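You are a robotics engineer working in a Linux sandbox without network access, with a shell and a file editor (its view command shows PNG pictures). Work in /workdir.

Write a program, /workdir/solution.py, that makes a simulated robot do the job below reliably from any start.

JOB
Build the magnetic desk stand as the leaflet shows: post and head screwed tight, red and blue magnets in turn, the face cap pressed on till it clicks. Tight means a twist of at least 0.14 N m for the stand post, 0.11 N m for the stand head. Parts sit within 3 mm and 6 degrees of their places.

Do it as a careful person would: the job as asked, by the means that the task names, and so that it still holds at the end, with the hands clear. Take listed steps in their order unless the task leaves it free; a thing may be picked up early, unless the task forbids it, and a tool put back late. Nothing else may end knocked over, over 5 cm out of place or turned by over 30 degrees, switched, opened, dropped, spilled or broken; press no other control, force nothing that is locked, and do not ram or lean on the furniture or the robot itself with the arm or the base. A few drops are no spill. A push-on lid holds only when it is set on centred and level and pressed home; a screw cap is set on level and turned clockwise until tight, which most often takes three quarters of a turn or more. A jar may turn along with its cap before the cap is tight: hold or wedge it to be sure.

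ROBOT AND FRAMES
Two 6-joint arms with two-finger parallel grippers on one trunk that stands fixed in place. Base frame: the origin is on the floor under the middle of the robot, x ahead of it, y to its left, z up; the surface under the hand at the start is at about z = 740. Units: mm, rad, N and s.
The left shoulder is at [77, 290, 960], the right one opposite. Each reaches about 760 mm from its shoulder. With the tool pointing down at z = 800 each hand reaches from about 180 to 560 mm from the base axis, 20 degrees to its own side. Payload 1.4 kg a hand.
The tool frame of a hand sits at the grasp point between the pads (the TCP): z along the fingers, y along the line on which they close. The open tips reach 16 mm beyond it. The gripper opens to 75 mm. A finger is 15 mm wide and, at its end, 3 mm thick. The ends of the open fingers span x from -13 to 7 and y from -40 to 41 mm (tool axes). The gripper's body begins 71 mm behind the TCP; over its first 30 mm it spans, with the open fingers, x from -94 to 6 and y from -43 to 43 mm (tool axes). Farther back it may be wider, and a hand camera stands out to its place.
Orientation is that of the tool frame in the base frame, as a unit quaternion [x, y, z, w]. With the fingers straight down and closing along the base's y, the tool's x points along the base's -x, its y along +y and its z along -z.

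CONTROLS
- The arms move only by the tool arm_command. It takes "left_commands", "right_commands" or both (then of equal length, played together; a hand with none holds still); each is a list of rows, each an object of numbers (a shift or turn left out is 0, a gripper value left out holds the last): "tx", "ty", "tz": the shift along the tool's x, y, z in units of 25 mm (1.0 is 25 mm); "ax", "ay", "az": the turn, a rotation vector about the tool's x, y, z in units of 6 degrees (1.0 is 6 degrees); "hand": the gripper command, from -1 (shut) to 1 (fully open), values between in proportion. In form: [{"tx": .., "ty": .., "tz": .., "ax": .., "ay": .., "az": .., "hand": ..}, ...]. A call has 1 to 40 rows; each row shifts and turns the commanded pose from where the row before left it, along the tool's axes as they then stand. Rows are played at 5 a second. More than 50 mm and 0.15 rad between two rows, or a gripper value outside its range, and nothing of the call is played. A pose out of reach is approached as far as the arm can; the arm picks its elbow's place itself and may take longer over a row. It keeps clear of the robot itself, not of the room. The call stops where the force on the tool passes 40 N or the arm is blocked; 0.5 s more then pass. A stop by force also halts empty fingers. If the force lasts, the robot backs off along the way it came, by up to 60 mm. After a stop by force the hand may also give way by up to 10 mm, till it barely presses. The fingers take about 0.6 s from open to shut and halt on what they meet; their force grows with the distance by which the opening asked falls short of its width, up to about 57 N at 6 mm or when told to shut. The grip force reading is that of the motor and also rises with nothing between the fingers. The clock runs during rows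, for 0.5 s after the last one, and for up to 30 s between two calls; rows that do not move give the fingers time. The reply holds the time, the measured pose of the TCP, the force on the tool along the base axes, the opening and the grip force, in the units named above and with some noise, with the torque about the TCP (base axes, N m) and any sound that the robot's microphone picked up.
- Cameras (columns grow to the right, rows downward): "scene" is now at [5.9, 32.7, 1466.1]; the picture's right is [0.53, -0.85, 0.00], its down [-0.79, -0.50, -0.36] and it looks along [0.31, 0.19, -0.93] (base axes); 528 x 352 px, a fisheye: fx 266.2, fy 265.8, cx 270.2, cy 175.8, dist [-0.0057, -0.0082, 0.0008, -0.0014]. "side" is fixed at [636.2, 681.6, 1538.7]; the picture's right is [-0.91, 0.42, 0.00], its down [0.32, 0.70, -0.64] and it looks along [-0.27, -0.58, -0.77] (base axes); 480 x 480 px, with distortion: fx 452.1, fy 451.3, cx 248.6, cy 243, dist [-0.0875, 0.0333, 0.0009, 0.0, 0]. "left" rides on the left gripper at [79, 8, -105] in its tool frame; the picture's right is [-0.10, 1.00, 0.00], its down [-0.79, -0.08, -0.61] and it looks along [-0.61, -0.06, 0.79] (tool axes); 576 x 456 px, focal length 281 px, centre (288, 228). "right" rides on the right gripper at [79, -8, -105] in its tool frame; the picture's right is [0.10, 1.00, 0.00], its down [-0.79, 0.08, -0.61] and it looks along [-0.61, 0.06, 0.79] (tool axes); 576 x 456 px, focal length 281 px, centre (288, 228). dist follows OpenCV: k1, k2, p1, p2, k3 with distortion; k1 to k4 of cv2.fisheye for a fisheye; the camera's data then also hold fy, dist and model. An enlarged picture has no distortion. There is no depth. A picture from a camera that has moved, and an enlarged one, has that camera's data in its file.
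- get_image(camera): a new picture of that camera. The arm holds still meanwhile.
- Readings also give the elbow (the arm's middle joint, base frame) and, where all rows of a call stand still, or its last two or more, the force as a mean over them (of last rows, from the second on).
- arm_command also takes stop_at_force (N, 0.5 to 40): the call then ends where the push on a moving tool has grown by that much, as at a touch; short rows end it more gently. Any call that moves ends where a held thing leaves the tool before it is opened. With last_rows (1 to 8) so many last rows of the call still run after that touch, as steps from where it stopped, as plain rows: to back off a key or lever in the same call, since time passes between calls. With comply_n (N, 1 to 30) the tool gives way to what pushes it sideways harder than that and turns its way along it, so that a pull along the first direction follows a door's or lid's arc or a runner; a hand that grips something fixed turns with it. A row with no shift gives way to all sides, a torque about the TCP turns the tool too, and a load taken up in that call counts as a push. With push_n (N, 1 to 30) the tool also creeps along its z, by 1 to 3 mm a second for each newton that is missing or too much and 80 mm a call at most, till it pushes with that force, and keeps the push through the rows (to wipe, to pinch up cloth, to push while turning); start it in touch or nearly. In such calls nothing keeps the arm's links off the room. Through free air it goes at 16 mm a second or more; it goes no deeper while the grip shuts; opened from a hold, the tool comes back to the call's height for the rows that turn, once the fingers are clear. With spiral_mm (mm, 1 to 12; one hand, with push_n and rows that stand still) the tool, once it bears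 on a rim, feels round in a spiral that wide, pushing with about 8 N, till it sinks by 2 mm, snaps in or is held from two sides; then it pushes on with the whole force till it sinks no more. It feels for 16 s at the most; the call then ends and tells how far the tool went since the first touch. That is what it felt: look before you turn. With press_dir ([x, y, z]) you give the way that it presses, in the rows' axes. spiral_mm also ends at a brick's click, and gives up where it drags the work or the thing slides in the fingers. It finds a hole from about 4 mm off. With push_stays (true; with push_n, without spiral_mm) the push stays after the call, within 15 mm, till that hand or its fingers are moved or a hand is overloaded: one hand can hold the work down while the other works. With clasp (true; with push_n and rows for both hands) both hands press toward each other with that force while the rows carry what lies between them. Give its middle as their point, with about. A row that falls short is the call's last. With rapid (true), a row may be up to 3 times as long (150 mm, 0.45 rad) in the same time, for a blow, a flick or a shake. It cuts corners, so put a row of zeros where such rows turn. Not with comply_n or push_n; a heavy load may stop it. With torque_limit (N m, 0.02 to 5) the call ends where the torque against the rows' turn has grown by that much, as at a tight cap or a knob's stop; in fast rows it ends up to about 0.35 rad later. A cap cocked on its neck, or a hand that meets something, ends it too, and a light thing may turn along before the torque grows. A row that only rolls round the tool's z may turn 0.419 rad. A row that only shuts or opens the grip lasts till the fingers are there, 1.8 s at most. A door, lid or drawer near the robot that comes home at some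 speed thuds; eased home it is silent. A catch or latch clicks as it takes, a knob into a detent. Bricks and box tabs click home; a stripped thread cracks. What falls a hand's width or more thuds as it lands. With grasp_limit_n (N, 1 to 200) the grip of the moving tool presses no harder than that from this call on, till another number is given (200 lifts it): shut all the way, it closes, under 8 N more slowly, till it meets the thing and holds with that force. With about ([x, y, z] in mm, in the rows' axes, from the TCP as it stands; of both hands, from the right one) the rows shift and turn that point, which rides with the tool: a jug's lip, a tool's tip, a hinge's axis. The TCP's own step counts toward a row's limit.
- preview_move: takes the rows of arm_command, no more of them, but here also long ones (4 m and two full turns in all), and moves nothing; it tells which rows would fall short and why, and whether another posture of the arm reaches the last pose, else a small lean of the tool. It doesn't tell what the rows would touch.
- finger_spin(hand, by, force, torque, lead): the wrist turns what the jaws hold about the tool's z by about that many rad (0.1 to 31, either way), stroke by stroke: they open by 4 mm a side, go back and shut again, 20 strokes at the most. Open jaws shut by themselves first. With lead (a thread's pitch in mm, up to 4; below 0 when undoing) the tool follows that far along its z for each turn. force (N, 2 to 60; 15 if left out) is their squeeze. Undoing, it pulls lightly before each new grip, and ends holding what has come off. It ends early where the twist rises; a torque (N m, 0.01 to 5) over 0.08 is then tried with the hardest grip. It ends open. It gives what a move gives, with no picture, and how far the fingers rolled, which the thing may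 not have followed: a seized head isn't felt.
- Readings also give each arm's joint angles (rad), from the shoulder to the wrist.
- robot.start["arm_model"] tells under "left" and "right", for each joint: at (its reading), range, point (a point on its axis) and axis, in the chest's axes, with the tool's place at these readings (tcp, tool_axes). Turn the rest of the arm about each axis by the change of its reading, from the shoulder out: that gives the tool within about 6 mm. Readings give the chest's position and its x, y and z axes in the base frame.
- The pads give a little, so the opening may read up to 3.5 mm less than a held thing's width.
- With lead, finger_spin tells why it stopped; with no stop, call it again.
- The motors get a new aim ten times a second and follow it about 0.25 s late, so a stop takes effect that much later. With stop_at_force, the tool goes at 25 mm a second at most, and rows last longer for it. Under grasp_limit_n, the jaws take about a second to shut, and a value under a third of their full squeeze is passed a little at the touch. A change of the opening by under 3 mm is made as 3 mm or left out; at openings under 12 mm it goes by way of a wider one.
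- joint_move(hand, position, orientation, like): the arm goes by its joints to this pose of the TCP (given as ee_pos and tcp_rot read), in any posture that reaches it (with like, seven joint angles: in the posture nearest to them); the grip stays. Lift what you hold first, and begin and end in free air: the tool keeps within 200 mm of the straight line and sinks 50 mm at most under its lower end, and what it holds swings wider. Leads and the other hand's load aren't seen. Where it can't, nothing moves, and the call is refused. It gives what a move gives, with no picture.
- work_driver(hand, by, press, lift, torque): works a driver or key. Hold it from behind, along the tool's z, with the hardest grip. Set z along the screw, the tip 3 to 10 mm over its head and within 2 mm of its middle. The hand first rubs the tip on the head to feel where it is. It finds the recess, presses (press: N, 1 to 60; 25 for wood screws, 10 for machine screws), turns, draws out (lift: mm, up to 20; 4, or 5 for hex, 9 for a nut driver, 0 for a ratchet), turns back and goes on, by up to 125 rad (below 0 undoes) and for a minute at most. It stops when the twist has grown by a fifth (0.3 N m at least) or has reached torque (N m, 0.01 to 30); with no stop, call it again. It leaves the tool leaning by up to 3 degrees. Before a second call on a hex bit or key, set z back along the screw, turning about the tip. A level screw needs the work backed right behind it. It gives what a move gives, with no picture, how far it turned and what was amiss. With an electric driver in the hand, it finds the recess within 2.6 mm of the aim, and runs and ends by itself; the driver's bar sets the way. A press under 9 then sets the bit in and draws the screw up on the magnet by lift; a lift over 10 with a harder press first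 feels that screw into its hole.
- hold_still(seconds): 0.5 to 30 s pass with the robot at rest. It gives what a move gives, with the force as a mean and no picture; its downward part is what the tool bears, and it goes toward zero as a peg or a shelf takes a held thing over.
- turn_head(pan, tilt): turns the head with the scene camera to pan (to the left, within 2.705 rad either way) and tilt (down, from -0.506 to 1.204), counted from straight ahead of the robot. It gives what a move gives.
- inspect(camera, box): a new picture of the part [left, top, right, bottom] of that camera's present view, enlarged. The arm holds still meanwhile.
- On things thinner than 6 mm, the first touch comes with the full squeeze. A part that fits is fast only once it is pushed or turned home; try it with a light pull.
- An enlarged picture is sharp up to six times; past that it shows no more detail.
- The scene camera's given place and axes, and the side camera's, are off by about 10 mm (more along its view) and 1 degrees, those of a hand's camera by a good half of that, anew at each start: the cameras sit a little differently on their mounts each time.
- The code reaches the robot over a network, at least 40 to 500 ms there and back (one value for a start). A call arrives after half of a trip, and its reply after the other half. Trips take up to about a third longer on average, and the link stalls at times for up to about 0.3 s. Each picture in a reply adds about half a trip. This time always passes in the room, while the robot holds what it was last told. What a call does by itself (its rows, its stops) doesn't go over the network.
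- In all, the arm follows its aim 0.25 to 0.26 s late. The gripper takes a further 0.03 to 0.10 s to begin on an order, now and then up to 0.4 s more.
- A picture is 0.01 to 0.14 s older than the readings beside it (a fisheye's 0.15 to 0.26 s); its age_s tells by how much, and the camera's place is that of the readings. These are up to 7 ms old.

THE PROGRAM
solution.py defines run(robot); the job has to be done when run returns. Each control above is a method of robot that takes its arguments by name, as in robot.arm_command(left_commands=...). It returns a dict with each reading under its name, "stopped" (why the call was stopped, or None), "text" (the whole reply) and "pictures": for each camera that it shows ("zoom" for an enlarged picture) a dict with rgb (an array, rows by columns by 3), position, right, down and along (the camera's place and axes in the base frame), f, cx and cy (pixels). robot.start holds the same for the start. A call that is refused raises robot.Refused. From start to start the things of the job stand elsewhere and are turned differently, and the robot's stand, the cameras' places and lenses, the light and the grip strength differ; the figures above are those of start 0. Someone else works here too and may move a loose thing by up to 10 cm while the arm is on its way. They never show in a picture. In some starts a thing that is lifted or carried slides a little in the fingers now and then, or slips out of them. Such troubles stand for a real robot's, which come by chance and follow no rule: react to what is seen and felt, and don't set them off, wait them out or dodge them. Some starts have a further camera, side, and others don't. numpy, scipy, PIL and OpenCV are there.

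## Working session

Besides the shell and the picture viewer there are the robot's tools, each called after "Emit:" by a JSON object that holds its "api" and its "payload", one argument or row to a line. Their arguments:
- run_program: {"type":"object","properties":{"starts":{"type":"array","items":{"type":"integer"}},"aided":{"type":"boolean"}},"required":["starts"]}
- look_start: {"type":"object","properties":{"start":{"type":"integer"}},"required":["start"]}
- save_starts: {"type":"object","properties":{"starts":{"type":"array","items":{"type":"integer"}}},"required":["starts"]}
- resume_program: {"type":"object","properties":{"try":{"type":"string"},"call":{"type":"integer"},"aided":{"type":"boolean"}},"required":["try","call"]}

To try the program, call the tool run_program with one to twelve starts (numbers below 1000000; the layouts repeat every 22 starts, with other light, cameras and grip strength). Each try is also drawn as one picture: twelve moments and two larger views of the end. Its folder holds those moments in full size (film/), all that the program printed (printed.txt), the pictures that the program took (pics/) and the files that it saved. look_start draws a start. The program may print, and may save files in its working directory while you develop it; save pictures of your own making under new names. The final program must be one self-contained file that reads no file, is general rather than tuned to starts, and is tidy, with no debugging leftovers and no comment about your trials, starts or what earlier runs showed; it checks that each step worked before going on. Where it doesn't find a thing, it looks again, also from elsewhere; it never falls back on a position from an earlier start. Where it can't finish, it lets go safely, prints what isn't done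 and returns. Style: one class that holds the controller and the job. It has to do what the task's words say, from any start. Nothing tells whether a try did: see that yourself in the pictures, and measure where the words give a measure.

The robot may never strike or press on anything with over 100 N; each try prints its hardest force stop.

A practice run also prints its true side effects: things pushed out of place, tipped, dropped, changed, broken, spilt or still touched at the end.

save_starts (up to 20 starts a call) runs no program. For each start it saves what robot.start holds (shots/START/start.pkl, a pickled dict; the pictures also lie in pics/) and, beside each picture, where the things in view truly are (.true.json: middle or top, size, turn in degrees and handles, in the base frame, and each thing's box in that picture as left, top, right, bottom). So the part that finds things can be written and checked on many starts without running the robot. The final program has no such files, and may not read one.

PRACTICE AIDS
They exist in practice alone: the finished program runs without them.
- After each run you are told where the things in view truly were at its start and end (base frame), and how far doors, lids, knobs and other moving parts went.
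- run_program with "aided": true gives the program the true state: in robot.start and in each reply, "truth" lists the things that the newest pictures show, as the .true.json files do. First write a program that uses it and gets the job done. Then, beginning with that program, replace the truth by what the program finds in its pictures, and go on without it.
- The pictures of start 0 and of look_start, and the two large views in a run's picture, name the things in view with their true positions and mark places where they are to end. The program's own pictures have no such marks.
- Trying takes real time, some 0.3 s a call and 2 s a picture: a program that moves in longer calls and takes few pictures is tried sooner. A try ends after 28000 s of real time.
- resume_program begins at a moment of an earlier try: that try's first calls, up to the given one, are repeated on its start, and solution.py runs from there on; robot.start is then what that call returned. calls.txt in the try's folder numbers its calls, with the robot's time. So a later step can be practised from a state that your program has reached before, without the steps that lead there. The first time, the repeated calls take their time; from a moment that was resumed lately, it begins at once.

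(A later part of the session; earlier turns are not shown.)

```bash
cd /workdir && cat src/25_find.py src/30_ctrl.py
```

```text
# ---------------------------------------------------------------- finding things in a wide view

def resting(kind, R):
    """The pose of a part turned by R that lies on the plane z = 0 with its middle over the origin."""
    points = part_balls(kind)[:, :3]
    x, y, _ = R @ (0, 0, points[:, 2].max() / 2)
    return frame((-x, -y, -(points @ R.T)[:, 2].min()), R)


@functools.lru_cache(maxsize=None)
def rests(kind):
    """The poses in which a part may lie: the upright ones, and those on its side or askew."""
    def around(count, degrees, tilt=0.0, spin=0):
        return [resting(kind, rot_z(k * degrees / count * DEG) @ rot_y(tilt * DEG) @ rot_z(spin * DEG))
                for k in range(count)]

    upright = around(*{"foot": (12, 180), "ballast": (18, 180), "head": (4, 60)}.get(kind, (1, 0)))
    if kind == "head":
        return upright, around(12, 360, 36.5) + around(12, 360, 36.5, 30) + around(6, 360, 16) + around(6, 360, 16, 30)
    askew = {"foot": (0, 0), "ballast": (18, 180, 90), "post": (48, 360, 90), "cover": (8, 360, 14), "cap": (8, 360, 16)}
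    return upright, around(*askew.get(kind, (9, 180, 90)))


def middle_of(kind, T):
    return apply(T, (0, 0, part_balls(kind)[:, 2].max() / 2))


def colour_mask(view, colour):
    low, high, least = COLOURS[colour]
    a, b = view["lab"][..., 1], view["lab"][..., 2]
    hue = np.degrees(np.arctan2(b, a))
    return (((hue - low) % 360 < high - low) & (np.hypot(a, b) > least)).astype(np.uint8)


def silhouette(view, points):
    mask = np.zeros(view["lab"].shape[:2], np.uint8)
    return cv2.fillConvexPoly(mask, cv2.convexHull(project(view, points).clip(-1e4, 1e4).astype(np.int32)), 1)


def blurred(mask, sigma):
    return cv2.GaussianBlur(mask.astype(np.float32), (0, 0), sigma)


def patches(mask, pixel):
    """Where a colour covers more than a few small parts could."""
    return grown((blurred(mask, 22 / pixel) > 0.22).astype(np.uint8), 14 / pixel)


def colour_spots(mask, radius):
    """The middles of round patches of about that radius (px), the fullest first."""
    fill = blurred(mask, 0.6 * radius)
    spots = []
    while fill.max() > 0.35 and len(spots) < 12:
        spots.append(cv2.minMaxLoc(fill)[3])
        cv2.circle(fill, spots[-1], int(1.75 * radius), 0, -1)
    return spots


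def mat_outline(view):
    """The green mat's pose, roughly, from its patch of colour."""
    _, labels, stats, _ = cv2.connectedComponentsWithStats(colour_mask(view, "mat"))
    if len(stats) < 2:
        raise Trouble("the pallet is not seen")
    mask = labels == 1 + np.argmax(stats[1:, cv2.CC_STAT_AREA])
    rim = cv2.convexHull(np.argwhere(mask)[:, ::-1])[:, 0]
    middle, size, degrees = cv2.minAreaRect(on_level(view, rim, MAT)[:, :2].astype(np.float32))
    if np.abs(np.sort(size) / 2 / PALLET - 1).max() > 0.2:
        raise Trouble("the pallet is not seen")
    return frame((*middle, MAT), rot_z(wrap((degrees + 90 * (size[0] > size[1])) * DEG, math.pi))), mask


def unbent(picture, pose):
    """A fisheye picture as a plain view."""
    height, width = picture["rgb"].shape[:2]
    lens = np.array([[picture["f"], 0, picture["cx"]], [0, picture.get("fy", picture["f"]), picture["cy"]], [0, 0, 1]])
    plain = np.array([[picture["f"], 0, width], [0, picture["f"], height], [0, 0, 1]])
    grid = cv2.fisheye.initUndistortRectifyMap(lens, np.array(picture["dist"], float), np.eye(3), plain,
                                               (2 * width, 2 * height), cv2.CV_32FC1)
    rgb = cv2.remap(picture["rgb"], *grid, cv2.INTER_LINEAR)
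    return make_view({"rgb": rgb, "f": picture["f"], "cx": width, "cy": height}, pose), np.dstack(grid)


def stitched(pictures, pose, points):
    """Enlarged pictures from one standpoint, joined into one view that shows the points."""
    f = 1.15 * np.linalg.norm(points.mean(0) - pose[:3, 3])
    px = project({"pose": pose, "f": f, "centre": np.zeros(2)}, points)
    centre, size = -px.min(0), tuple(np.ptp(px, axis=0).astype(int))
    total, weight = 0, 1e-6
    for picture in pictures:
        scale = f / picture["f"]
        shift = centre - 0.5 - scale * (np.array([picture["cx"], picture["cy"]]) - 0.5)
        warp = np.c_[scale * np.eye(2), shift]
        inside = np.pad(np.ones(np.subtract(picture["rgb"].shape[:2], 4), np.uint8), 2)
        share = cv2.warpAffine(cv2.distanceTransform(inside, cv2.DIST_C, 3), warp, size)[..., None] ** 2
        total = total + share * cv2.warpAffine(picture["rgb"], warp, size, flags=cv2.INTER_CUBIC)
        weight = weight + share
    return make_view({"rgb": (total / weight).round().astype(np.uint8), "f": f, "cx": centre[0], "cy": centre[1]}, pose)


class DeskStandJob:
    def __init__(self, robot):
        self.robot = robot
        self.now = robot.start
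        self.aim = {hand: self.angles(hand) for hand in SIDE}
        self.rounding = {hand: np.eye(4) for hand in SIDE}      # what rounding the rows has added to the aim
        self.lag = {hand: DEAD_BAND.copy() for hand in SIDE}
        self.doubt = {hand: AIM_DOUBT.copy() for hand in SIDE}
        self.kick = {hand: np.array([KICK, KICK]) for hand in SIDE}
        self.errors = {hand: np.zeros(len(ARM_SPREAD)) for hand in SIDE}
        self.sightings = {hand: [] for hand in SIDE}
        self.lens = {hand: inverse(self.read_pose(hand)) @ self.given_pose(robot.start["pictures"][hand])
                     for hand in SIDE}
        self.optics = {name: (p["f"], np.array(p["rgb"].shape[1::-1], float)) for name, p in robot.start["pictures"].items()}
        self.out = set(SIDE)        # the hands that are not parked
        self.held = None            # the part in a hand; its "grasp" is its pose in the tool frame
        self.parts = []             # each with its "kind", its "pose" and whether it is "built" in
        self.foot = None
        self.pallet = None
        self.leaflet = None
        self.bench = []             # the solids of the table, the pallet and the leaflet
        self.mishaps = []           # the tool's poses at which something went wrong
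        self.clicked = False

    # ------------------------------------------------------------ readings

    def read_pose(self, hand):
        return frame(self.now[hand + "_ee_pos"], Rotation.from_quat(self.now[hand + "_tcp_rot"]).as_matrix())

    @staticmethod
    def given_pose(picture):
        u, _, v = np.linalg.svd(np.array([picture["right"], picture["down"], picture["along"]], float).T)
        return frame(picture["position"], u @ v)

    def angles(self, hand):
        """The joint angles, made finer with the tool's pose, since all readings are rounded."""
        q, s = self.now[hand + "_joint angles"], SIDE[hand]
        a = np.array([-s * q[0], q[1], q[3], q[4], s * (q[5] - math.pi / 2), -s * q[6]])
        T, read = forward(hand, a), self.read_pose(hand)
        weight = np.r_[[1 / 0.08] * 3, [1 / 0.001] * 3]
        J = jacobian(hand, a) * weight[:, None]
        miss = np.r_[read[:3, 3] - T[:3, 3], rot_log(read[:3, :3] @ T[:3, :3].T)] * weight
        return a + np.linalg.solve(J.T @ J + np.eye(6) / 0.0006 ** 2, J.T @ miss)

    def tool(self, hand, a=None):
        return true_pose(hand, self.angles(hand) if a is None else a, self.errors[hand])

    def opening(self, hand):
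        return self.now[hand + "_gripper_width"]

    # ------------------------------------------------------------ joint angles for a pose

    def solve(self, hand, T):
        """The angles to be read when the tool truly stands at T. They may lie beyond the joints' ranges."""
        x = self.errors[hand]
        bare = T @ inverse(nudged(np.eye(4), x[14:20]))
        a = backward(hand, turned(shifted(bare, -x[:3]), rot_exp((-x[3], -x[4], 0)), arm_base(hand)))
        return a - x[5:11] - sag(a - x[5:11], x)

    @staticmethod
    def within_reach(hand, a, margin, width=75):
        """Whether the arm can take these angles, and rise a little from there with its elbow still."""
        return (np.all(a > JOINT_LOW + margin) and np.all(a < JOINT_HIGH - margin) and
                all(body_room(hand, a + rise * np.array([0, -1, 0, 0.6, 0, 0]), width) > 0 for rise in (0, 0.2)))

    def above(self, hand, T, point, height):
        """Angles that hold a point of the tool above where T has it, with the elbow already as at T."""
        a = np.clip(self.solve(hand, T), JOINT_LOW, JOINT_HIGH)
        return self.solve_with(hand, shifted(T, height * UP), point, ELBOW_STILL, a)

    def solve_with(self, hand, T, point, free, a=None, slide=False):
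        """Angles near a that put a point of the tool where T has it, and the rest near T, by the free joints.

        With slide, the shoulder is to do the last part of the way later."""
        a = self.angles(hand) if a is None else a.copy()
        start = a.copy()
        moving = free | (SHOULDER & slide)
        weight = np.r_[10, 10, 10, 150, 150, 150]
        for _ in range(4):
            now = self.tool(hand, a)
            here = apply(now, point)
            miss = np.r_[apply(T, point) - here, rot_log(T[:3, :3] @ now[:3, :3].T)]
            J = jacobian(hand, a + self.errors[hand][5:11], here)[:, moving]
            a[moving] += np.linalg.lstsq(J * weight[:, None], miss * weight, rcond=None)[0]
        return np.clip(np.where(free, a, start), JOINT_LOW, JOINT_HIGH)

    # ------------------------------------------------------------ moving

    def play(self, hand, aims, width=None, rest=0, **options):
        """Lead the motors through a list of joint aims, one row each unless a step is too long."""
        rows, last = [], self.aim[hand]
        for aim in aims:
            for n in itertools.count(1):
                poses = [forward(hand, last + (aim - last) * k / n) for k in range(n + 1)]
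                steps = np.array([offset(A, B) for A, B in zip(poses, poses[1:])])
                if np.linalg.norm(steps[:, :3], axis=1).max() < 45 and np.linalg.norm(steps[:, 3:], axis=1).max() < 0.14:
                    break
            for A, B in zip(poses, poses[1:]):
                row = (offset(A @ self.rounding[hand], B) / ROW_GRAIN).round() * ROW_GRAIN
                self.rounding[hand] = nudged(np.eye(4), offset(B, nudged(A @ self.rounding[hand], row)))
                rows.append(dict(zip(("tx", "ty", "tz", "ax", "ay", "az"), map(float, row / ROW_UNITS))))
            last = aim
        rows += [{"tx": 0.0} for _ in range(rest)]
        if width is not None:
            rows[0]["hand"] = float(np.clip(width / 37.55 - 1, -1, 1))
        self.aim[hand] = last
        for first in range(0, len(rows), 40):
            self.now = self.robot.arm_command(**{hand + "_commands": rows[first:first + 40]}, **options)
            self.clicked |= any(sound in self.now["text"].partition("heard:")[2] for sound in ("snap", "click"))
            if self.now["stopped"] or "out of reach" in self.now["text"]:
                self.aim[hand] = self.angles(hand)
                self.doubt[hand] = 4 * AIM_DOUBT
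                raise Trouble("the arm did not get there: " + (self.now["stopped"] or "out of reach"))

    def steer(self, hand, goal, free=ALL_JOINTS, pace=30.0, width=None, touching=False):
        """Take the free joints to goal. Friction keeps each behind its aim, so aim ahead by that lag."""
        start = self.angles(hand)
        step = np.where(free & (np.abs(goal - start) > 0.2 * DEAD_BAND), goal - start, 0)
        rows = math.ceil(max(np.abs(step * (450, 450, 400, 300, 250, 250)).max() / pace, 1))
        path, still = np.linspace(start, start + step, rows + 1), self.slack(hand)
        self.play(hand, [np.where(step == 0, still, self.lead(hand, a, np.sign(step))) for a in path], width, rest=3)
        moved = self.angles(hand) - start
        if not touching and np.abs(moved).max() > 2 * DEG:
            self.note_lag(hand, np.sign(step) * (moved * np.sign(step) > 2 * DEG))

    def lead(self, hand, a, way):
        """The aim at which the joints, moving that way, come to angles a."""
        return a + way * self.lag[hand] * burden(a) - DROOP

    def note_lag(self, hand, way):
        """The motors' aim cannot be read. Correct it and the joints' lags by where a free move has ended."""
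        a, moved, doubt = self.angles(hand), way != 0, self.doubt[hand] + AIM_DOUBT / 2000
        rates = np.linalg.inv(jacobian(hand, self.aim[hand], np.array([400.0, 0, 850])))
        H = np.c_[rates, -np.diag(way * burden(a))][moved]
        expected = H @ doubt @ H.T + np.diag(SCATTER[moved] ** 2)
        limit = 2 * np.sqrt(np.diag(expected))
        gain = doubt @ H.T @ np.linalg.inv(expected)
        change = gain @ np.clip((self.lead(hand, a, way) - self.aim[hand])[moved], -limit, limit)
        self.aim[hand] = self.aim[hand] + rates @ change[:6]
        self.lag[hand] += change[6:]
        self.doubt[hand] = doubt - gain @ H @ doubt

    def slack(self, hand):
        """The aims at which the joints stay where they are and push nothing."""
        return np.r_[self.aim[hand][0], (self.angles(hand) - DROOP)[1:]]

    def trim(self, hand, T, point, within=0.3, rise=None):
        """Line a point of the tool up with T by short pulses, which move a sticking joint less than a steady pull.

        The height is set to within rise mm; without rise the point is put on the shoulder's arc through its goal."""
        free = WRIST_JOINTS | (SHOULDER & (rise is not None))
        enough = np.array([1, (rise or 1) / 450, 1, within / 240, within / 170, 0.6 * DEG])
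        for _ in range(12):
            start = self.angles(hand)
            step = self.solve_with(hand, T, point, free) - start
            if abs(step[1]) < enough[1]:
                step = self.solve_with(hand, shifted(T, self.height_over(hand, T, point) * UP * free[1]), point,
                                       WRIST_JOINTS, slide=True) - start
            way = np.sign(step) * (np.abs(step) > enough)
            if not way.any():
                return True
            want = np.minimum(np.abs(step), np.where(SHOULDER, 0.5, 1) * DEG)
            rest, side = self.slack(hand), ((way > 0).astype(int), np.arange(6))
            self.play(hand, [rest + way * burden(start) * (self.kick[hand][side] + want / KICK_GAIN), rest], rest=2)
            moved = self.angles(hand) - start
            short = np.abs(way) * want - way * moved
            self.kick[hand][side] = np.clip(self.kick[hand][side] + 0.45 * short / KICK_GAIN, 0.4 * KICK, 2 * KICK)
            crept = LIFTING_JOINTS & (way == 0) & (np.abs(moved) > 0.2 * DEG)
            if crept.any():         # a joint that was to stay has moved, so its aim is not where it was thought
                self.doubt[hand] += AIM_DOUBT / 20
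                self.note_lag(hand, np.sign(moved) * crept)
        return False

    def height_over(self, hand, T, point):
        return (apply(self.tool(hand), point) - apply(T, point))[2]

    def glide(self, hand, T, point, pace=8.0, touching=False):
        """A short move up or down with the elbow kept still."""
        self.steer(hand, self.solve_with(hand, T, point, ELBOW_STILL), ELBOW_STILL, pace, touching=touching)

    def sink(self, hand, depth):
        """Lower the tool by the shoulder alone, so that the other joints stay as they were trimmed."""
        a = self.angles(hand)
        self.steer(hand, a - SHOULDER * depth / jacobian(hand, a)[2, 1], SHOULDER, 3, touching=True)

    @staticmethod
    def pressing(hand, a, point, force):
        """The extra aim with which the joints push a point with a force (N)."""
        return force @ jacobian(hand, a, point)[:3] / 1000 / STIFFNESS

    def wiggle(self, hand, T, point, depth):
        """Lean lightly on a held part and shove it to and fro over T, harder and harder, till it has sunk by depth."""
        start = self.tool(hand)
        here = apply(start, point)
        for force in np.arange(1.5, 4.4, 0.4):
            a = self.solve_with(hand, shifted(T, (self.height_over(hand, T, point) - 4) * UP), point, ELBOW_STILL)
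            shoves = [rot_z(heading(apply(T, point) - here) + turn * DEG) @ (force, 0, 0) for turn in (0, 180, 60, 240, 120, 300)]
            pushes = np.repeat([0 * UP, *shoves, 0 * UP], 2, 0) - 2.5 * UP
            self.play(hand, [self.lead(hand, a, SHOULDER) + self.pressing(hand, a, here, push) for push in pushes], rest=1)
            if self.height_over(hand, start, point) < -depth:
                return

    def set_jaws(self, hand, width, squeeze=200):
        self.play(hand, [self.slack(hand)], width, rest=6 if width == 0 else 3, grasp_limit_n=squeeze)

    # ------------------------------------------------------------ room to move

    def obstacles(self, but=()):
        solids = list(self.bench)
        for part in self.parts:
            if part is not self.held and not any(part is p for p in but):
                solids += placed(SHAPES[part["kind"]]["solids"], part["pose"])
        return solids

    def travel(self, hand, goal, width=None):
        """Go to far joint angles, over whatever is in the way and no higher."""
        for other in self.out - {hand}:
            self.park(other)
        self.out.add(hand)
        load = moved_balls(self.held["grasp"], part_balls(self.held["kind"])) if self.held else np.zeros((0, 4))
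        solids, start, widest = self.obstacles(), self.angles(hand), max(width or 0, self.opening(hand))

        def room(a):
            balls = moved_balls(self.tool(hand, a), np.r_[arm_balls(hand, a, widest), load])
            return min(clearance(balls, solids), body_room(hand, a, widest) + 10)

        def raised(a, z):
            for _ in range(60):
                lack = z - self.tool(hand, a)[2, 3]
                if lack < 2:
                    break
                joint = 1 if body_room(hand, a, widest) > 30 and a[1] > -0.4 or a[2] < 1.2 else 2
                a = np.clip(a + min(lack / 400, 0.04) * (np.eye(6)[3] - np.eye(6)[joint]), JOINT_LOW, JOINT_HIGH - 0.06)
            return a

        def shortfall(a, b, least):
            return least - min(room(c) for c in np.linspace(a, b, int(np.abs(b - a).max() / 0.04) + 2))

        ways, level = [], max(self.tool(hand, a)[2, 3] for a in (start, goal))
        for z in level + np.arange(0, 300, 15):
            up, over = raised(start, z), raised(goal, z)
            ways.append((max(shortfall(up, over, 15), shortfall(start, up, min(room(start) - 4, 8)),
                             shortfall(over, goal, min(room(goal) - 4, 8))), up, over))
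            if ways[-1][0] < 0:
                break
        _, up, over = min(ways, key=lambda way: way[0])
        pace = 25 if self.held else 40
        for a, b in ((start, up), (up, over), (over, goal)):
            if np.abs(b - a).max() > 0.3 * DEG:
                self.steer(hand, b, pace=pace, width=width if b is not up else None)

    def park(self, hand):
        others, self.out = self.out - {hand}, {hand}
        self.travel(hand, backward(hand, frame((208, 476 * SIDE[hand], 980), tool_axes(SIDE[hand] * 50 * DEG, 0))))
        self.out = others

    # ------------------------------------------------------------ cameras

    def zoom(self, camera, box):
        return self.robot.inspect(camera=camera, box=[int(round(b)) for b in box])["pictures"]["zoom"]

    def look(self, hand, points, margin):
        """An enlarged view of some points, with margin mm around them, through the hand's camera."""
        f, size = self.optics[hand]
        camera = {"pose": self.tool(hand) @ self.lens[hand], "f": f, "centre": size / 2}
        px = project(camera, points)
        pad = margin * f / np.linalg.norm(np.mean(points, 0) - camera["pose"][:3, 3])
        low, high = np.clip(px.min(0) - pad, 0, size), np.clip(px.max(0) + pad, 0, size)
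        half = size / 2 * np.clip(((high - low) / size).max(), 1 / 6, 1)
        middle = np.clip((low + high) / 2, half, size - half)
        view = make_view(self.zoom(hand, np.r_[middle - half, middle + half]), self.tool(hand) @ self.lens[hand])
        view["hand"], view["angles"] = hand, self.angles(hand)
        return view

    def screened(self, view, *but):
        """The view, knowing what hides what: the fingers and all parts but those named."""
        view["screens"] = []
        if "hand" in view:
            tool = self.tool(view["hand"])
            view["screens"] += placed(finger_solids(self.opening(view["hand"])), tool)
        for part in self.parts:
            if not any(part is p for p in but):
                pose = tool @ part["grasp"] if part is self.held else part["pose"]
                view["screens"] += placed(SHAPES[part["kind"]]["solids"], pose)
        return view

    # ------------------------------------------------------------ calibration

    def learn(self, view, seen, info, known, doubt):
        """Correct the arm's errors with a part that was seen at one pose and is known to be at another."""
        hand = view["hand"]
        weight = loosened(info, np.linalg.inv(spread(*doubt)))
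        in_tool = inverse(self.tool(hand, view["angles"])) @ seen
        self.sightings[hand].append((view["angles"], in_tool, known, np.linalg.cholesky(weight).T))

        def misses(y):
            out = [W @ offset(known, true_pose(hand, a, y * ARM_SPREAD) @ rel) for a, rel, known, W in self.sightings[hand]]
            return np.concatenate([m / (1 + m @ m / 20) ** 0.25 for m in out] + [y])

        self.errors[hand] = ARM_SPREAD * least_squares(misses, self.errors[hand] / ARM_SPREAD, method="lm", ftol=1e-3).x
        view["pose"] = self.tool(hand) @ self.lens[hand]
        return self.tool(hand) @ in_tool

    def stance(self, hand, point, distance, swing, pitch):
        """Angles at which the hand's camera looks at a point from that far, or None."""
        yaw = heading(point - arm_base(hand)) + swing
        for more in np.arange(0, 30, 5) * DEG:
            camera = frame(R=tool_axes(yaw, pitch + more)) @ self.lens[hand]
            T = frame(point - camera[:3, 3] - distance * camera[:3, 2], tool_axes(yaw, pitch + more))
            for _ in range(12):
                balls = moved_balls(T, arm_balls(hand, self.solve(hand, T), 60))
                if clearance(balls, self.obstacles()) > (25 if self.sightings[hand] else 50):
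                    break
                T = shifted(T, 10 * UP)
            if self.within_reach(hand, self.solve(hand, T), 0.15):
                return self.solve(hand, T)
        return None

    def free_spots(self, hand, radius):
        """Places on the mat with the room around each, those handy for the hand first."""
        spots = apply(self.pallet, lattice((PALLET[0] - radius - 8, PALLET[1] - radius - 8, 0), 20))
        apart = [np.linalg.norm((spots[:, None] - part_points(p["kind"], p["pose"]))[..., :2], axis=2).min(1)
                 for p in self.parts if p is not self.held]
        apart.append(np.hypot(*(spots - self.foot["pose"][:3, 3])[:, :2].T) - 50)
        apart += [np.hypot(*(spots - apply(self.pallet, peg))[:, :2].T) - 5 for peg in PEGS]
        room = np.min(apart, 0) - radius
        reach = np.hypot(*(spots - arm_base(hand))[:, :2].T)
        order = np.argsort(np.abs(reach - 400) / 10 - np.minimum(room, 45))
        return [spots[i] for i in order if room[i] > 15]

    def find_fingers(self, hand):
        """Find where the camera sits on its gripper, from the fingertips seen against the mat."""
        for spot in self.free_spots(hand, 40)[::5][:5]:
            a = self.stance(hand, spot, 230, 0, 0)
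            if a is None:
                continue
            self.travel(hand, a, width=56)
            self.set_jaws(hand, 56)
            tool, shape = self.tool(hand), finger_shape(self.opening(hand))
            view = self.look(hand, apply(tool, np.vstack(shape["lines"])), 12)
            T, _, share = find_shape(view, shape, [tool], 16, spread(6, 6, 6, 0.6, 0.6, 0.6), deep=12)
            if share > 0.8:
                self.lens[hand] = inverse(T) @ view["pose"]
                return
        raise Trouble("the %s camera does not show its fingertips" % hand)

    def calibrate(self, hand):
        """Learn how the arm's true pose differs from its readings, by looking at the foot from several sides."""
        if self.sightings[hand]:
            return
        self.find_fingers(hand)
        self.sight_stand(hand)

    def sight_stand(self, hand):
        foot, known = self.foot, self.foot["pose"]
        points = part_points("foot", known)
        for distance, swing, pitch, doubt in ((270, 0, 5, 60), (220, 0, 15, 15), (210, 35, 25, 15), (210, -35, 25, 15),
                                              (330, 15, -5, 10), (180, 0, 32, 8), (190, -10, 0, 8), (200, -75, 10, 10), (200, 75, 10, 10)):
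            a = self.stance(hand, known[:3, 3] + 15 * UP, distance, swing * DEG, pitch * DEG)
            if a is None:
                continue
            self.travel(hand, a, width=75)
            doubt = doubt if self.sightings[hand] else 60
            view = self.screened(self.look(hand, points, doubt), foot)
            seen, info, share = find_shape(view, SHAPES["foot"], [known], doubt, spread(doubt, doubt, doubt, 5, 5, 5),
                                           deep=doubt / 3)
            if share > 0.4:
                self.learn(view, seen, info, known, SIGHTING)
        if len(self.sightings[hand]) < 4:
            self.sightings[hand] = []
            raise Trouble("the %s camera does not show the foot" % hand)
```

```bash
cd /workdir && cat src/40_survey.py src/70_job.py src/90_run.py
```

```text
    # ------------------------------------------------------------ taking stock

    def level_under(self, points):
        """The height of what lies under each point: the table, the mat or the stand."""
        points = np.asarray(points, float)
        on_pallet = np.all(np.abs(apply(inverse(self.pallet), points)[..., :2]) < PALLET, axis=-1)
        level = np.where(on_pallet, MAT, TABLE)
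        for part in self.parts:
            if part["built"] and part["kind"] in DECKS:
                radius, height = DECKS[part["kind"]]
                over = np.linalg.norm((points - part["pose"][:3, 3])[..., :2], axis=-1) < radius
                level = np.where(over & (points[..., 2] > part["pose"][2, 3]), part["pose"][2, 3] + height, level)
        return level

    def overview(self):
        """A sharp view of the pallet and the table around it through the head's camera."""
        self.withdraw()
        self.robot.turn_head(pan=0.0, tilt=1.0)
        self.now = self.robot.hold_still(seconds=0.5)
        whole = self.robot.get_image(camera="scene")["pictures"]["scene"]
        rough, source = unbent(whole, self.given_pose(whole))
        pallet, _ = mat_outline(rough)
        pictures = []
        for y in (-310, 0, 310):
            px = project(rough, apply(pallet, corners((-215, y - 175, -12), (280, y + 175, -12))))
            px = cv2.remap(source, px[None].astype(np.float32), None, cv2.INTER_LINEAR, borderMode=cv2.BORDER_REPLICATE)[0]
            pictures.append(self.zoom("scene", np.r_[px.min(0).clip(0), np.minimum(px.max(0), self.optics["scene"][1])]))
        view = stitched(pictures, self.given_pose(pictures[0]), apply(pallet, corners((-215, -480, -12), (280, 480, -12))))

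        pallet, mask = mat_outline(view)
        patch = {**view, "lab": 50 * blurred(np.dstack([mask] * 3), 1.0)}
        seen, _, share = fit_shape(patch, MAT_SHAPE, pallet, (pallet, spread(30, 30, 30, 3, 3, 3)), (20, 12, 8, 5, 3, 2))
        if share < 0.5:
            raise Trouble("the pallet is not seen")
        if self.pallet is None:
            self.pallet = frame((*pallet[:2, 3], MAT), rot_z(heading(seen[:3, 0])))
        view["pose"] = self.pallet @ inverse(seen) @ view["pose"]
        return view

    def find_bench(self, view):
        poses = [self.pallet @ frame((215, 30, -12), rot_z(a * DEG)) for a in np.arange(-16, 17, 1.0)]
        fits = [fit_shape(view, LEAFLET, shifted(T, shift), (shifted(T, shift), spread(9, 9, 1, 0.5, 3, 2)))
                for T, shift in scan_shape(view, LEAFLET, poses, lattice((60, 170, 0), 4), 3, 5)]
        leaflet, _, share = max(fits, key=lambda fit: fit[2])
        boxes = (((-210, -900, -300), (700, 900, -12)), ((-PALLET[0], -PALLET[1], -12), (*PALLET, 0)))
        self.bench = [hull(apply(self.pallet, corners(*box))) for box in boxes]
        self.bench += [prism(4, MAT, MAT + 11, *apply(self.pallet, peg)[:2]) for peg in PEGS]
        self.leaflet = apply(leaflet if share > 0.4 else poses[16], LEAFLET_BULK)
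        self.bench.append(hull(self.leaflet))

    def by_colour(self, view, kind, pixel, ignored):
        """Fits of a coloured part at each patch of its colour."""
        fits = []
        for px in colour_spots(colour_mask(view, kind) & (1 - ignored), part_balls(kind)[:, 0].max() / pixel)[:6]:
            ray = view["pose"][:3, 3] + np.outer(np.arange(0, 1400, 1.0), sight(view, px))
            point = ray[np.argmax(ray[:, 2] < self.level_under(ray) + 6)] - 6 * UP
            poses = [shifted(T, point) for T in sum(rests(kind), [])]
            fits.append(find_shape(view, SHAPES[kind], poses, 3, spread(4, 4, 1, 2, 2, 20), slack=1))
        return fits

    def by_edges(self, view, kind, poses, pixel, ignored):
        """Fits of a part where the edges of some of its poses match best, anywhere on or around the pallet."""
        shape, maps = SHAPES[kind], edge_maps(view, 2) * (1 - ignored)
        places = apply(self.pallet, lattice(REGION, 3 * pixel) + (35, 0, 40))
        places = np.r_[places, (places + 200 * UP)[self.level_under(places + 200 * UP) > self.level_under(places)]]
        places[:, 2] = self.level_under(places)
        px = project(view, places + 10 * UP).astype(int)
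        shown = (px >= 0).all(1) & (px < ignored.shape[::-1]).all(1)
        side = int(70 / pixel)
        busy = np.sort([cv2.blur(m, (side, side)) for m in maps[::2]], 0)[3]
        places = places[shown][busy[px[shown, 1], px[shown, 0]] > 0.035]
        cells, guesses = np.round((places - MAT * UP) / 110) @ (1, 100, 10000), []
        for cell in np.unique(cells):
            middle = places[cells == cell].mean(0)
            guesses += best_shifts(view, maps, shape, [shifted(T, middle) for T in poses],
                                   places[cells == cell] - middle, 20 / pixel, 2)
        poses = [shifted(T, shift) for _, T, shift in sorted(guesses, key=lambda g: -g[0])[:12 * STOCK[kind]]]
        return [fit_shape(view, shape, T, (T, spread(6, 6, 4, 6, 6, 15)), (7, 5, 4, 3, 2, 2)) for T in poses]

    def spot(self, view, kind, count, pixel, ignored):
        """Up to count poses at which a wide view shows a part of this kind, outside the ignored pixels."""
        def best(fits, least):
            found = []
            for T, _, share in sorted(fits, key=lambda fit: -fit[2]):
                apart = [np.linalg.norm(middle_of(kind, T) - middle_of(kind, P)) for P in found]
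                apart += [np.linalg.norm(middle_of(kind, T) - middle_of(kind, p["pose"])) / 2 for p in self.built(kind)]
                px = np.clip(project(view, middle_of(kind, T)).astype(int)[::-1], 0, np.subtract(ignored.shape, 1))
                near = np.all(np.abs(apply(inverse(self.pallet), T[:3, 3]) - (35, 0, 0))[:2] < np.add(REGION[:2], 10))
                if share > least and min(apart, default=99) > 9 and near and not ignored[tuple(px)]:
                    found.append(T)
            return found[:count]

        if kind in COLOURS:
            return best(self.by_colour(view, kind, pixel, ignored), 0.3)
        upright, askew = rests(kind)
        fits = self.by_edges(view, kind, upright, pixel, ignored)
        if len(best(fits, CLEAR_SHARE[kind])) < count:
            fits += self.by_edges(view, kind, askew, pixel, ignored)
        return best(fits, 0.75 * CLEAR_SHARE[kind])

    def take_stock(self, view):
        """Note where the loose parts lie that a wide view shows. Those it does not show keep their last places."""
        pixel = np.linalg.norm(on_level(view, np.array(view["lab"].shape[1::-1]) / 2, MAT) - view["pose"][:3, 3]) / view["f"]
        gaudy = np.max([colour_mask(view, colour) for colour in ("red", "blue", "ring")], 0)
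        blank = (view["lab"][..., 0] < 0.5).astype(np.uint8)
        ignored = silhouette(view, self.leaflet) | patches(gaudy, pixel) | grown(blank, 4)
        for part in self.parts:
            if part["built"] and part["kind"] in COLOURS:
                ignored |= grown(silhouette(view, part_points(part["kind"], part["pose"])), 4 / pixel)
        self.screened(view, *self.loose())
        for kind, count in STOCK.items():
            count -= len(self.built(kind))
            poses = self.spot(view, kind, count, pixel, ignored) if count else []
            unseen = [p["pose"] for p in self.loose(kind)
                      if all(np.linalg.norm(middle_of(kind, p["pose"]) - middle_of(kind, T)) > 25 for T in poses)]
            self.parts = [p for p in self.parts if p["built"] or p["kind"] != kind]
            self.parts += [{"kind": kind, "pose": T, "built": False}
                           for T in ([self.settled(view, kind, T) for T in poses] + unseen)[:count]]
            for T in poses if kind in ("foot", "cover", "head", "cap") else ():
                ignored |= silhouette(view, part_points(kind, T))

    def loose(self, kind=None):
        return [p for p in self.parts if not p["built"] and kind in (None, p["kind"])]

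    def built(self, kind=None):
        return [p for p in self.parts if p["built"] and kind in (None, p["kind"])]

    def settled(self, view, kind, T):
        """A pose that was seen, made level if it nearly is, and moved along the line of sight till the part rests."""
        ray = middle_of(kind, T) - view["pose"][:3, 3]
        for axis in range(3 if kind == "ballast" else 1):
            if abs(T[2, 2 - axis]) > math.cos(7 * DEG):
                T = turned(T, rot_between(T[:3, 2 - axis] * np.sign(T[2, 2 - axis]), UP), middle_of(kind, T))
        if kind != "ballast" and abs(T[2, 2]) < math.sin(12 * DEG):
            T = turned(T, rot_between(T[:3, 2], T[:3, 2] * (1, 1, 0)), middle_of(kind, T))
        points = part_points(kind, T)
        inward = 5 * unit((middle_of(kind, T) - points) * (1, 1, 0))
        gap = (points[:, 2] - self.level_under(points + inward + 4 * UP)).min()
        ray[2] = min(ray[2], -0.6 * math.hypot(*ray[:2]))
        return shifted(T, -ray * gap / ray[2]) if abs(gap) < 14 else T

    def survey(self):
        """Find the stand and the loose parts with the head's camera."""
        view = self.overview()
        if self.foot:
            with contextlib.suppress(Trouble):      # the hand's camera checks it again before it is touched
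                self.see_stand(view, self.foot, 110)
        else:
            self.find_bench(view)
        self.take_stock(view)
        if not self.foot:
            if not self.loose("foot"):
                raise Trouble("the foot is not seen")
            self.foot = self.loose("foot")[0]
            self.foot["built"] = True

    def search(self, kind):
        """Look for a part that the head's camera does not show, through the hands' cameras."""
        behind = self.foot["pose"][:3, 3] + (70, 0, 0)
        looks = [(behind, hand, swing * SIDE[hand]) for swing in (-20, -50) for hand in SIDE]
        for x, y in ((130, -220), (130, 220), (-80, 0), (-80, -250), (-80, 250), (130, -400), (130, 400)):
            looks.append((apply(self.pallet, (x, y, 0)), "left" if y > 0 else "right", 0))
        for place, hand, swing in sorted(looks, key=lambda look: look[1] not in self.out):
            a = self.stance(hand, place, 320, swing * DEG, 0)
            if a is not None:
                self.travel(hand, a, width=75)
                self.take_stock(self.look(hand, place[None], 140))
                if self.loose(kind):
                    return
        raise Trouble("no %s is found" % kind)

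    # ------------------------------------------------------------ the job

    def release(self):
        """After a mishap: put down what is still held and lift the hands clear."""
        for hand in sorted(self.out):
            if self.held and self.opening(hand) > GRIPS[self.held["kind"]].width - 5:
                self.put_aside(hand)
            elif self.held:
                self.parts = [p for p in self.parts if p is not self.held]
                self.held = None
            else:
                self.play(hand, [self.slack(hand)], rest=1)
                self.set_jaws(hand, min(self.opening(hand) + 12, 75))
            self.glide(hand, shifted(self.tool(hand), 40 * UP), TIPS)

    def put_aside(self, hand):
        part, kind = self.held, self.held["kind"]
        self.glide(hand, shifted(self.tool(hand), 45 * UP), TIPS)
        solids = self.obstacles()
        spots = self.free_spots(hand, part_balls(kind)[:, :2].max() + 8)[::7][:6]
        poses = [frame(spot, rot_z(yaw * DEG)) for spot in spots for yaw in range(0, 360, 15)]
        self.set_down(hand, min(poses, key=lambda T: self.awkwardness(hand, T @ inverse(part["grasp"]), GRIPS[kind].width + 12, solids)))

    def persist(self, action, *details):
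        """Do something, and try it again after a mishap."""
        self.mishaps = []
        for attempt in range(8):
            try:
                if attempt:
                    self.release()
                    self.survey()
                return action(*details)
            except (Trouble, self.robot.Refused) as trouble:
                last = trouble
                self.mishaps += [self.tool(hand) for hand in self.out]
        raise Trouble(str(last))

    def build(self, number):
        """Do one step of the leaflet, or what is left of it."""
        step = STEPS[number]
        if len(self.built(step.kind)) < STEPS[:number + 1].count(step):
            self.place(step)
        if step.kind in SCREWS:
            self.tighten(step)
        if step.kind == "cap":
            self.press(step)

    def withdraw(self):
        for hand in sorted(self.out):
            self.park(hand)

    def run(self):
        done = 0
        try:
            self.persist(self.survey)
            for hand in ("right", "left"):
                self.persist(self.calibrate, hand)
            while done < len(STEPS):
                self.persist(self.build, done)
                done += 1
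            print("The desk stand is built.")
        except Trouble as trouble:
            print("Stopped because %s. Not done: %s." % (trouble, ", ".join(step.kind for step in STEPS[done:])))
        for action in (self.release, self.withdraw)[done == len(STEPS):]:
            try:
                action()
            except (Trouble, self.robot.Refused) as trouble:
                print("The hands are not clear: %s." % trouble)


def run(robot):
    DeskStandJob(robot).run()
```

```bash
cd /workdir && cat src/50_pick.py
```

```text
    # ------------------------------------------------------------ choosing a grip

    def awkwardness(self, hand, T, width, solids):
        """How tight the room is around the tool at T and above it, how strained the arm and how poor its view."""
        a = self.solve(hand, T)
        if not self.within_reach(hand, a, 0.12, width):
            return math.inf
        balls = moved_balls(T, arm_balls(hand, a, width))
        room = gaps(np.vstack([balls + (0, 0, lift, 0) for lift in (0, 12, 30, 60, 110)]), solids)
        if room.min() < -0.5:
            return math.inf
        strain = np.maximum(np.r_[1.0 - a[2], a[2] - 2.45, np.abs(a[3:]) - (1.25, 0.9, 1.5), 3 * (T[2, 2] + 0.72)], 0)
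        eye = (T @ self.lens[hand])[:3, 3]
        blind = hidden(0.35 * eye + 0.65 * apply(T, [TIPS]), eye, BODY + [s for s, r in zip(solids, room) if r < 60])[0]
        unlucky = sum(np.linalg.norm(offset(T, P) / np.repeat((120, 0.6), 3)) < 1 for P in self.mishaps)
        return float(np.sum(np.maximum(7 - room, 0) ** 2) / 4 + 100 * strain @ strain + 2 * (a[4] ** 2 + a[5] ** 2) +
                     40 * blind + 3 * unlucky ** 2)

    def best_turn(self, hand, kind, pose, pitch, width, solids, lean=0.0):
        """The least awkward of the grips around a part at pose: its cost and its yaw.

        With lean, the part is tipped by that much about the line on which the fingers close."""
        yaws = np.arange(0, 360, 180 if kind == "ballast" else 10) * DEG
        grips = [tipped(kind, pose, yaw, lean) @ grip_pose(kind, yaw, pitch) for yaw in yaws]
        return min((self.awkwardness(hand, T, width, solids), yaw) for T, yaw in zip(grips, yaws))

    def plan(self, part, seat, leans=(0,), hands=SIDE):
        """The best way to take a part and set it at seat."""
        kind, grip = part["kind"], GRIPS[part["kind"]]
        there = self.obstacles([part])
        best = Way(math.inf, part)
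        for degrees, hand, pose in itertools.product(sorted(range(-60, 66, 5), key=lambda d: abs(d - 10)), hands,
                                                     namings(kind, part["pose"])):
            pitch, cost = degrees * DEG, ((degrees - 10) / 9) ** 2 + (hand not in self.out)
            if cost < best.cost:
                here = there + placed(SHAPES[kind]["solids"], pose)
                more, yaw = self.best_turn(hand, kind, pose, pitch, grip.width + 2 * grip.play, here)
                cost += more
            for lean in np.sign(pitch) * np.radians(leans) if cost < best.cost else ():
                more, final = self.best_turn(hand, kind, seat, pitch, grip.width + 4, there, lean)
                if cost + more + 40 * lean ** 2 < best.cost:
                    best = Way(cost + more + 40 * lean ** 2, part, pose, hand, pitch, yaw, final, lean)
        return best

    # ------------------------------------------------------------ picking up and setting down

    def see_part(self, hand, part, doubt):
        """Measure a loose part's pose through the hand's camera. From afar it was hard to tell how a small one lies."""
        kind, shape, old = part["kind"], SHAPES[part["kind"]], part["pose"]
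        under = middle_of(kind, old) * (1, 1, 0) + UP * part_points(kind, old)[:, 2].min()
        others = [shifted(T, under) for T in sum(rests(kind), []) if kind in COLOURS and doubt > 10]
        view = self.screened(self.look(hand, part_points(kind, old), doubt + 4), part)
        fits = [find_shape(view, shape, poses, doubt, spread(doubt, doubt, 4, 5, 5, 10)) for poses in ([old], others) if poses]
        seen, info, share = max(fits, key=lambda fit: fit[2] + 0.05 * (fit is fits[0]))
        if share < 0.4:
            self.parts = [p for p in self.parts if p is not part]
            raise Trouble("the %s is not where it was" % kind)
        rest = self.settled(view, kind, seen)
        if self.on_stand(part) or not 0 < abs(rest[2, 3] - seen[2, 3]) < 7:
            rest = seen
        elif abs(rest[2, 2]) > 0.9999:
            seen = self.learn(view, seen, info, rest, (50, 50, 0.5, 0.6, 0.6, 90))
            rest = self.settled(view, kind, seen)
            rest = fit_shape(self.screened(view, part), shape, seen, (rest, spread(9, 9, 0.6, 0.3, 0.3, 9)), (4, 3, 2))[0]
        else:
            rest = shifted(rest, (seen[:3, 3] - rest[:3, 3]) / 2)
        part["pose"] = like(kind, rest, old)

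    def on_stand(self, part):
        return np.linalg.norm((part["pose"] - self.foot["pose"])[:2, 3]) < 30

    def approach(self, way):
        """Hover over a part and look at it; tells whether it lies so that the planned grip still fits."""
        part, hand = way.part, way.hand
        kind, grip = part["kind"], GRIPS[part["kind"]]
        part["pose"] = way.pose
        held = grip_pose(kind, way.yaw, way.pitch)
        self.travel(hand, self.above(hand, way.pose @ held, TIPS, self.rise_over(way)), max(grip.width + 2 * grip.play, 40))
        self.see_part(hand, part, 14)
        return (np.linalg.norm(offset(way.pose, part["pose"])[3:]) < 12 * DEG and
                self.awkwardness(hand, part["pose"] @ held, grip.width + 2 * grip.play, self.obstacles()) < math.inf)

    @staticmethod
    def rise_over(way):
        """How far over its grip the tool has to be for the fingertips to be well clear of the part."""
        kind, pose = way.part["kind"], way.part["pose"]
        return part_points(kind, pose)[:, 2].max() - apply(pose @ grip_pose(kind, way.yaw, way.pitch), TIPS)[2] + 20

    def pick(self, way):
        part, hand = way.part, way.hand
        kind, grip = part["kind"], GRIPS[part["kind"]]

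        def goal(lift=0.0):
            return shifted(part["pose"] @ grip_pose(kind, way.yaw, way.pitch), lift * UP)

        over = self.rise_over(way) - 10
        self.steer(hand, self.above(hand, goal(), TIPS, over), pace=10, width=grip.width + 2 * grip.play)
        self.trim(hand, goal(over), TIPS, 1.2, 4.0)
        self.glide(hand, goal(2), TIPS)
        self.see_part(hand, part, 4)
        self.trim(hand, goal(), TIPS, 0.7, 1.0)
        self.set_jaws(hand, 0, grip.squeeze)
        if not -4.5 < self.opening(hand) - grip.width < 1.5:
            raise Trouble("the fingers did not close on the %s" % kind)
        grasp = inverse(self.tool(hand)) @ part["pose"]
        middle = apply(grasp, (0, 0, grip.height + 4))
        across = grasp[:3, 1] * np.sign(grasp[1, 1]) if kind == "ballast" else np.cross(grasp[:3, 2], np.cross((0, 1, 0), grasp[:3, 2]))
        part["grasp"] = shifted(turned(grasp, rot_between(across, (0, 1, 0)), middle), (0, -middle[1], 0))
        self.held = part
        self.glide(hand, shifted(self.tool(hand), (60 if self.on_stand(part) else 25) * UP), TIPS)

    def let_go(self, hand, play, rise):
        part = self.held
        part["pose"] = self.tool(hand) @ part["grasp"]
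        self.play(hand, [self.slack(hand)], rest=1)
        self.set_jaws(hand, GRIPS[part["kind"]].width + 2 * play)
        self.held = None
        self.glide(hand, shifted(self.tool(hand), rise * UP), TIPS)

    def set_down(self, hand, pose):
        """Stand the held part on the mat at pose and let it go."""
        part = self.held
        T = pose @ inverse(part["grasp"])
        self.travel(hand, self.above(hand, T, TIPS, 22))
        self.glide(hand, shifted(T, -5 * UP), TIPS, 4, touching=True)
        self.let_go(hand, 6, part_balls(part["kind"])[:, 2].max() + 15)
        part["pose"] = frame((*part["pose"][:2, 3], MAT), rot_z(heading(part["pose"][:3, 0])))

    def relay(self, direct, seat):
        """Stand a part up where a hand can take it on to its seat much better than by the direct way, if one can."""
        part, kind, options = direct.part, direct.part["kind"], []
        radius = part_balls(kind)[:, :2].max() + 8
        hands = sorted(SIDE, key=lambda h: np.linalg.norm(seat[:3, 3] - arm_base(h)))
        for spot in (spot for hand in hands for spot in self.free_spots(hand, radius)[::9][:8]):
            way = self.plan(part, frame(spot), LEANS.get(kind, (0,)))
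            onward = self.plan({**part, "pose": frame(spot)}, seat).cost if way.cost < math.inf else math.inf
            if onward < direct.cost - 15:
                options.append((onward, way, spot))
            if onward < AWKWARD:
                break
        if options:
            _, way, spot = min(options, key=lambda option: option[0])
            if self.approach(way):
                self.pick(way)
                self.set_down(way.hand, tipped(kind, frame(spot), way.final, way.lean) @ frame(R=rot_z(way.final - way.yaw)))
        return bool(options)

    def examine(self, part, swing):
        """Have a closer look at a part from above."""
        place = middle_of(part["kind"], part["pose"])
        for hand in sorted(SIDE, key=lambda h: np.linalg.norm(place - arm_base(h))):
            a = self.stance(hand, place, 170, swing, 0)
            if a is not None:
                self.travel(hand, a, 75)
                return self.see_part(hand, part, 14)

    def fetch(self, step):
        """Take up a part for a step. Returns the hand, the part's guide, and its seat on that guide."""
        for swing in np.radians((0, 40, -40, 0, 0)):
            if not self.loose(step.kind):
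                self.search(step.kind)
            (guide, seat), ways = self.seat_for(step), []
            for part in sorted(self.loose(step.kind), key=lambda p: np.linalg.norm(p["pose"][:3, 3] - guide["pose"][:3, 3])):
                if all(way.cost > 6 for way in ways):
                    ways.append(self.plan(part, guide["pose"] @ seat))
            way = min(ways, key=lambda w: w.cost)
            if way.cost > AWKWARD and any(self.relay(w, guide["pose"] @ seat) for w in ways if w.cost == way.cost):
                continue
            if way.cost == math.inf:
                self.examine(way.part, swing)
            elif self.approach(way):
                self.pick(way)
                return way.hand, guide, seat @ frame(R=rot_z(way.final - way.yaw))
        raise Trouble("the %s cannot be taken" % step.kind)

    # ------------------------------------------------------------ putting in

    def see_stand(self, view, guide, doubt, but=None, leaning=False):
        """Measure a built-in part's pose. The stand is loose on the mat, so all of it is taken to have moved along.

        An arm that is leaning on the stand bends, so that the camera's height is less sure."""
        old, shown = guide["pose"], [p for p in self.built() if p is not but]
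        stand = joined([(SHAPES[p["kind"]], inverse(old) @ p["pose"]) for p in shown])
        firm = spread(1, 1, 3, 0.5, 0.5, 3) if leaning else spread(doubt / 2, doubt / 2, 0.8, 0.3, 0.3, 3)
        poses = [shifted(old, -bend * UP) for bend in ((0, 1.5, 3) if leaning else (0,))]
        pose, _, share = find_shape(self.screened(view, *shown), stand, poses, doubt, firm)
        if share < (0.7 if guide["kind"] == "head" else 0.45):
            turns = [pose @ frame(R=rot_z(a * DEG)) for a in range(-25, 31, 5)]
            other, _, more = find_shape(view, stand, turns, doubt + 8, firm)
            pose, share = (other, more) if more > share + 0.08 else (pose, share)
        if share < 0.35:
            raise Trouble("the stand is not seen")
        move = frame((*pose[:2, 3], 0), rot_z(offset(old, pose)[5])) @ frame((*-old[:2, 3], 0))
        for part in self.built():
            part["pose"] = move @ part["pose"]
        return fit_shape(self.screened(view, guide), SHAPES[guide["kind"]], pose,
                         (pose, spread(0.5, 0.5, 0.5, 0.2, 0.2, 1)), (3, 2))[0]

    def watch(self, hand, guide, seat, doubt, leaning=False):
        """Look at the held part and at the part it goes onto. Returns the seat, given on that part, as it is seen."""
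        part = self.held
        shape, held = SHAPES[part["kind"]], self.tool(hand) @ part["grasp"]
        points = np.r_[part_points(part["kind"], held), part_points(guide["kind"], guide["pose"])]
        view = self.screened(self.look(hand, points[np.abs(points[:, 2] - held[2, 3]) < 70], 4), part)
        turn = np.kron(np.eye(2), part["grasp"][:3, :3])
        seen, _, share = find_shape(view, shape, [held], doubt, turn.T @ spread(1.0, 0.3, 0.7, 0.7, 2, 0.7) @ turn)
        slid, _, more = find_shape(view, shape, [held], 8, turn.T @ spread(4, 0.3, 4, 1, 8, 1) @ turn, deep=6)
        if max(share, more) < 0.35:
            raise Trouble("the %s is not seen in the hand" % part["kind"])
        part["grasp"] = inverse(self.tool(hand)) @ (slid if more > share + 0.08 else seen)
        return self.see_stand(view, guide, doubt + 5, leaning=leaning) @ seat

    def insert(self, hand, step, guide, seat):
        """Lower the held part into or onto its guide, till it is in by more than a chamfer."""
        part = self.held
        at = guide["pose"] @ seat

        def goal(height, aside=0.0):
            away = unit((at[:3, 3] - (self.tool(hand) @ self.lens[hand])[:3, 3]) * (1, 1, 0))
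            return shifted(at @ frame((0, 0, height)) @ inverse(part["grasp"]), aside * away)

        def tip():
            return part["grasp"][:3, 3]

        self.travel(hand, self.above(hand, goal(step.entry), tip(), step.clear + 14 - step.entry))
        at = self.watch(hand, guide, seat, 6)
        stood = guide["pose"][:3, 3]
        for aside in (0, -0.8, 0.6):      # the camera judges distance least well
            self.glide(hand, goal(step.hover), tip())
            self.trim(hand, goal(step.entry), tip(), 0.6)
            at = self.watch(hand, guide, seat, 2)
            self.trim(hand, goal(step.entry - 0.5, aside), tip(), 0.25)
            self.sink(hand, self.height_over(hand, goal(step.entry - 9), tip()))
            for _ in range(3):
                at = self.watch(hand, guide, seat, 2, leaning=True)
                height = self.height_over(hand, goal(0), tip())
                if height < step.inside and np.linalg.norm(offset(at, self.tool(hand) @ part["grasp"])[:2]) < 2.2:
                    return at
                self.wiggle(hand, goal(0), tip(), max(height - step.inside + 0.5, 1.6))
                if self.height_over(hand, goal(0), tip()) > max(height - 1.5, step.inside):
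                    break
            self.glide(hand, shifted(self.tool(hand), (22 + max(step.entry - height, 0)) * UP), TIPS)
            if np.linalg.norm(guide["pose"][:3, 3] - stood) > 12:
                break
        raise Trouble("the %s does not go in" % part["kind"])

    def seat_for(self, step):
        count = len(self.built(step.kind))
        x, y = 0, 0
        if step.kind == "ballast":
            x = (23, -23)[count]
        elif step.kind in ("red", "blue"):
            x, y = POCKETS[2 * count + (step.kind == "blue")]
        return self.built(step.guide)[0], frame((x, y, step.height))

    def sits(self, hand, part, guide, seat, within=2.0):
        """Tell whether a part that was let go has come to lie in its seat."""
        kind, shape = part["kind"], SHAPES[part["kind"]]
        part["pose"] = guide["pose"] @ seat
        points = np.r_[part_points(kind, part["pose"]), part_points(guide["kind"], guide["pose"])]
        view = self.look(hand, points[np.abs(points[:, 2] - part["pose"][2, 3]) < 70], 6)
        at = self.see_stand(view, guide, 7, part) @ seat
        poses = [at @ frame((0, 0, rise)) for rise in (0, 3, 6, 9)]
        fits = [fit_shape(self.screened(view, part), shape, T, (T, spread(1, 1, 1.5, 2, 2, 5)), (7, 5, 3, 2)) for T in poses]
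        seen, _, share = max(fits, key=lambda fit: fit[2] + 0.04 * (fit is fits[0]))
        askew, _, more = find_shape(view, shape, poses[1:2], 10, spread(6, 6, 4, 10, 10, 10))
        seen, share = (askew, more) if more > share + 0.15 else (seen, share)
        part["pose"] = guide["pose"] @ seat @ inverse(at) @ seen
        miss, ray = seen[:3, 3] - at[:3, 3], unit(at[:3, 3] - view["pose"][:3, 3])
        return share > 0.4 and np.linalg.norm(miss - 0.7 * ray * (miss @ ray)) < within and tilt_of(inverse(at) @ seen) < 5 * DEG

    def confirm(self, hand, part, guide, seat, within=2.0):
        """Make sure that a part is in its seat; if it does not seem so, look again from other sides."""
        for swing in (None, 35, -35):
            a = swing and self.stance(hand, (guide["pose"] @ seat)[:3, 3], 170, swing * DEG, 15 * DEG)
            if a is not None:
                self.travel(hand, a, 60)
            if self.sits(hand, part, guide, seat, within):
                return
        raise Trouble("the %s does not sit right" % part["kind"])

    def place(self, step):
        hand, guide, seat = self.fetch(step)
        part, self.clicked = self.held, False
        at = self.insert(hand, step, guide, seat)
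        self.glide(hand, at @ frame((0, 0, -3)) @ inverse(part["grasp"]), part["grasp"][:3, 3], 4, touching=True)
        self.let_go(hand, 4, 25)
        self.confirm(hand, part, guide, seat, 2 if step.kind in COLOURS else 2.6)
        part["built"] = True
```

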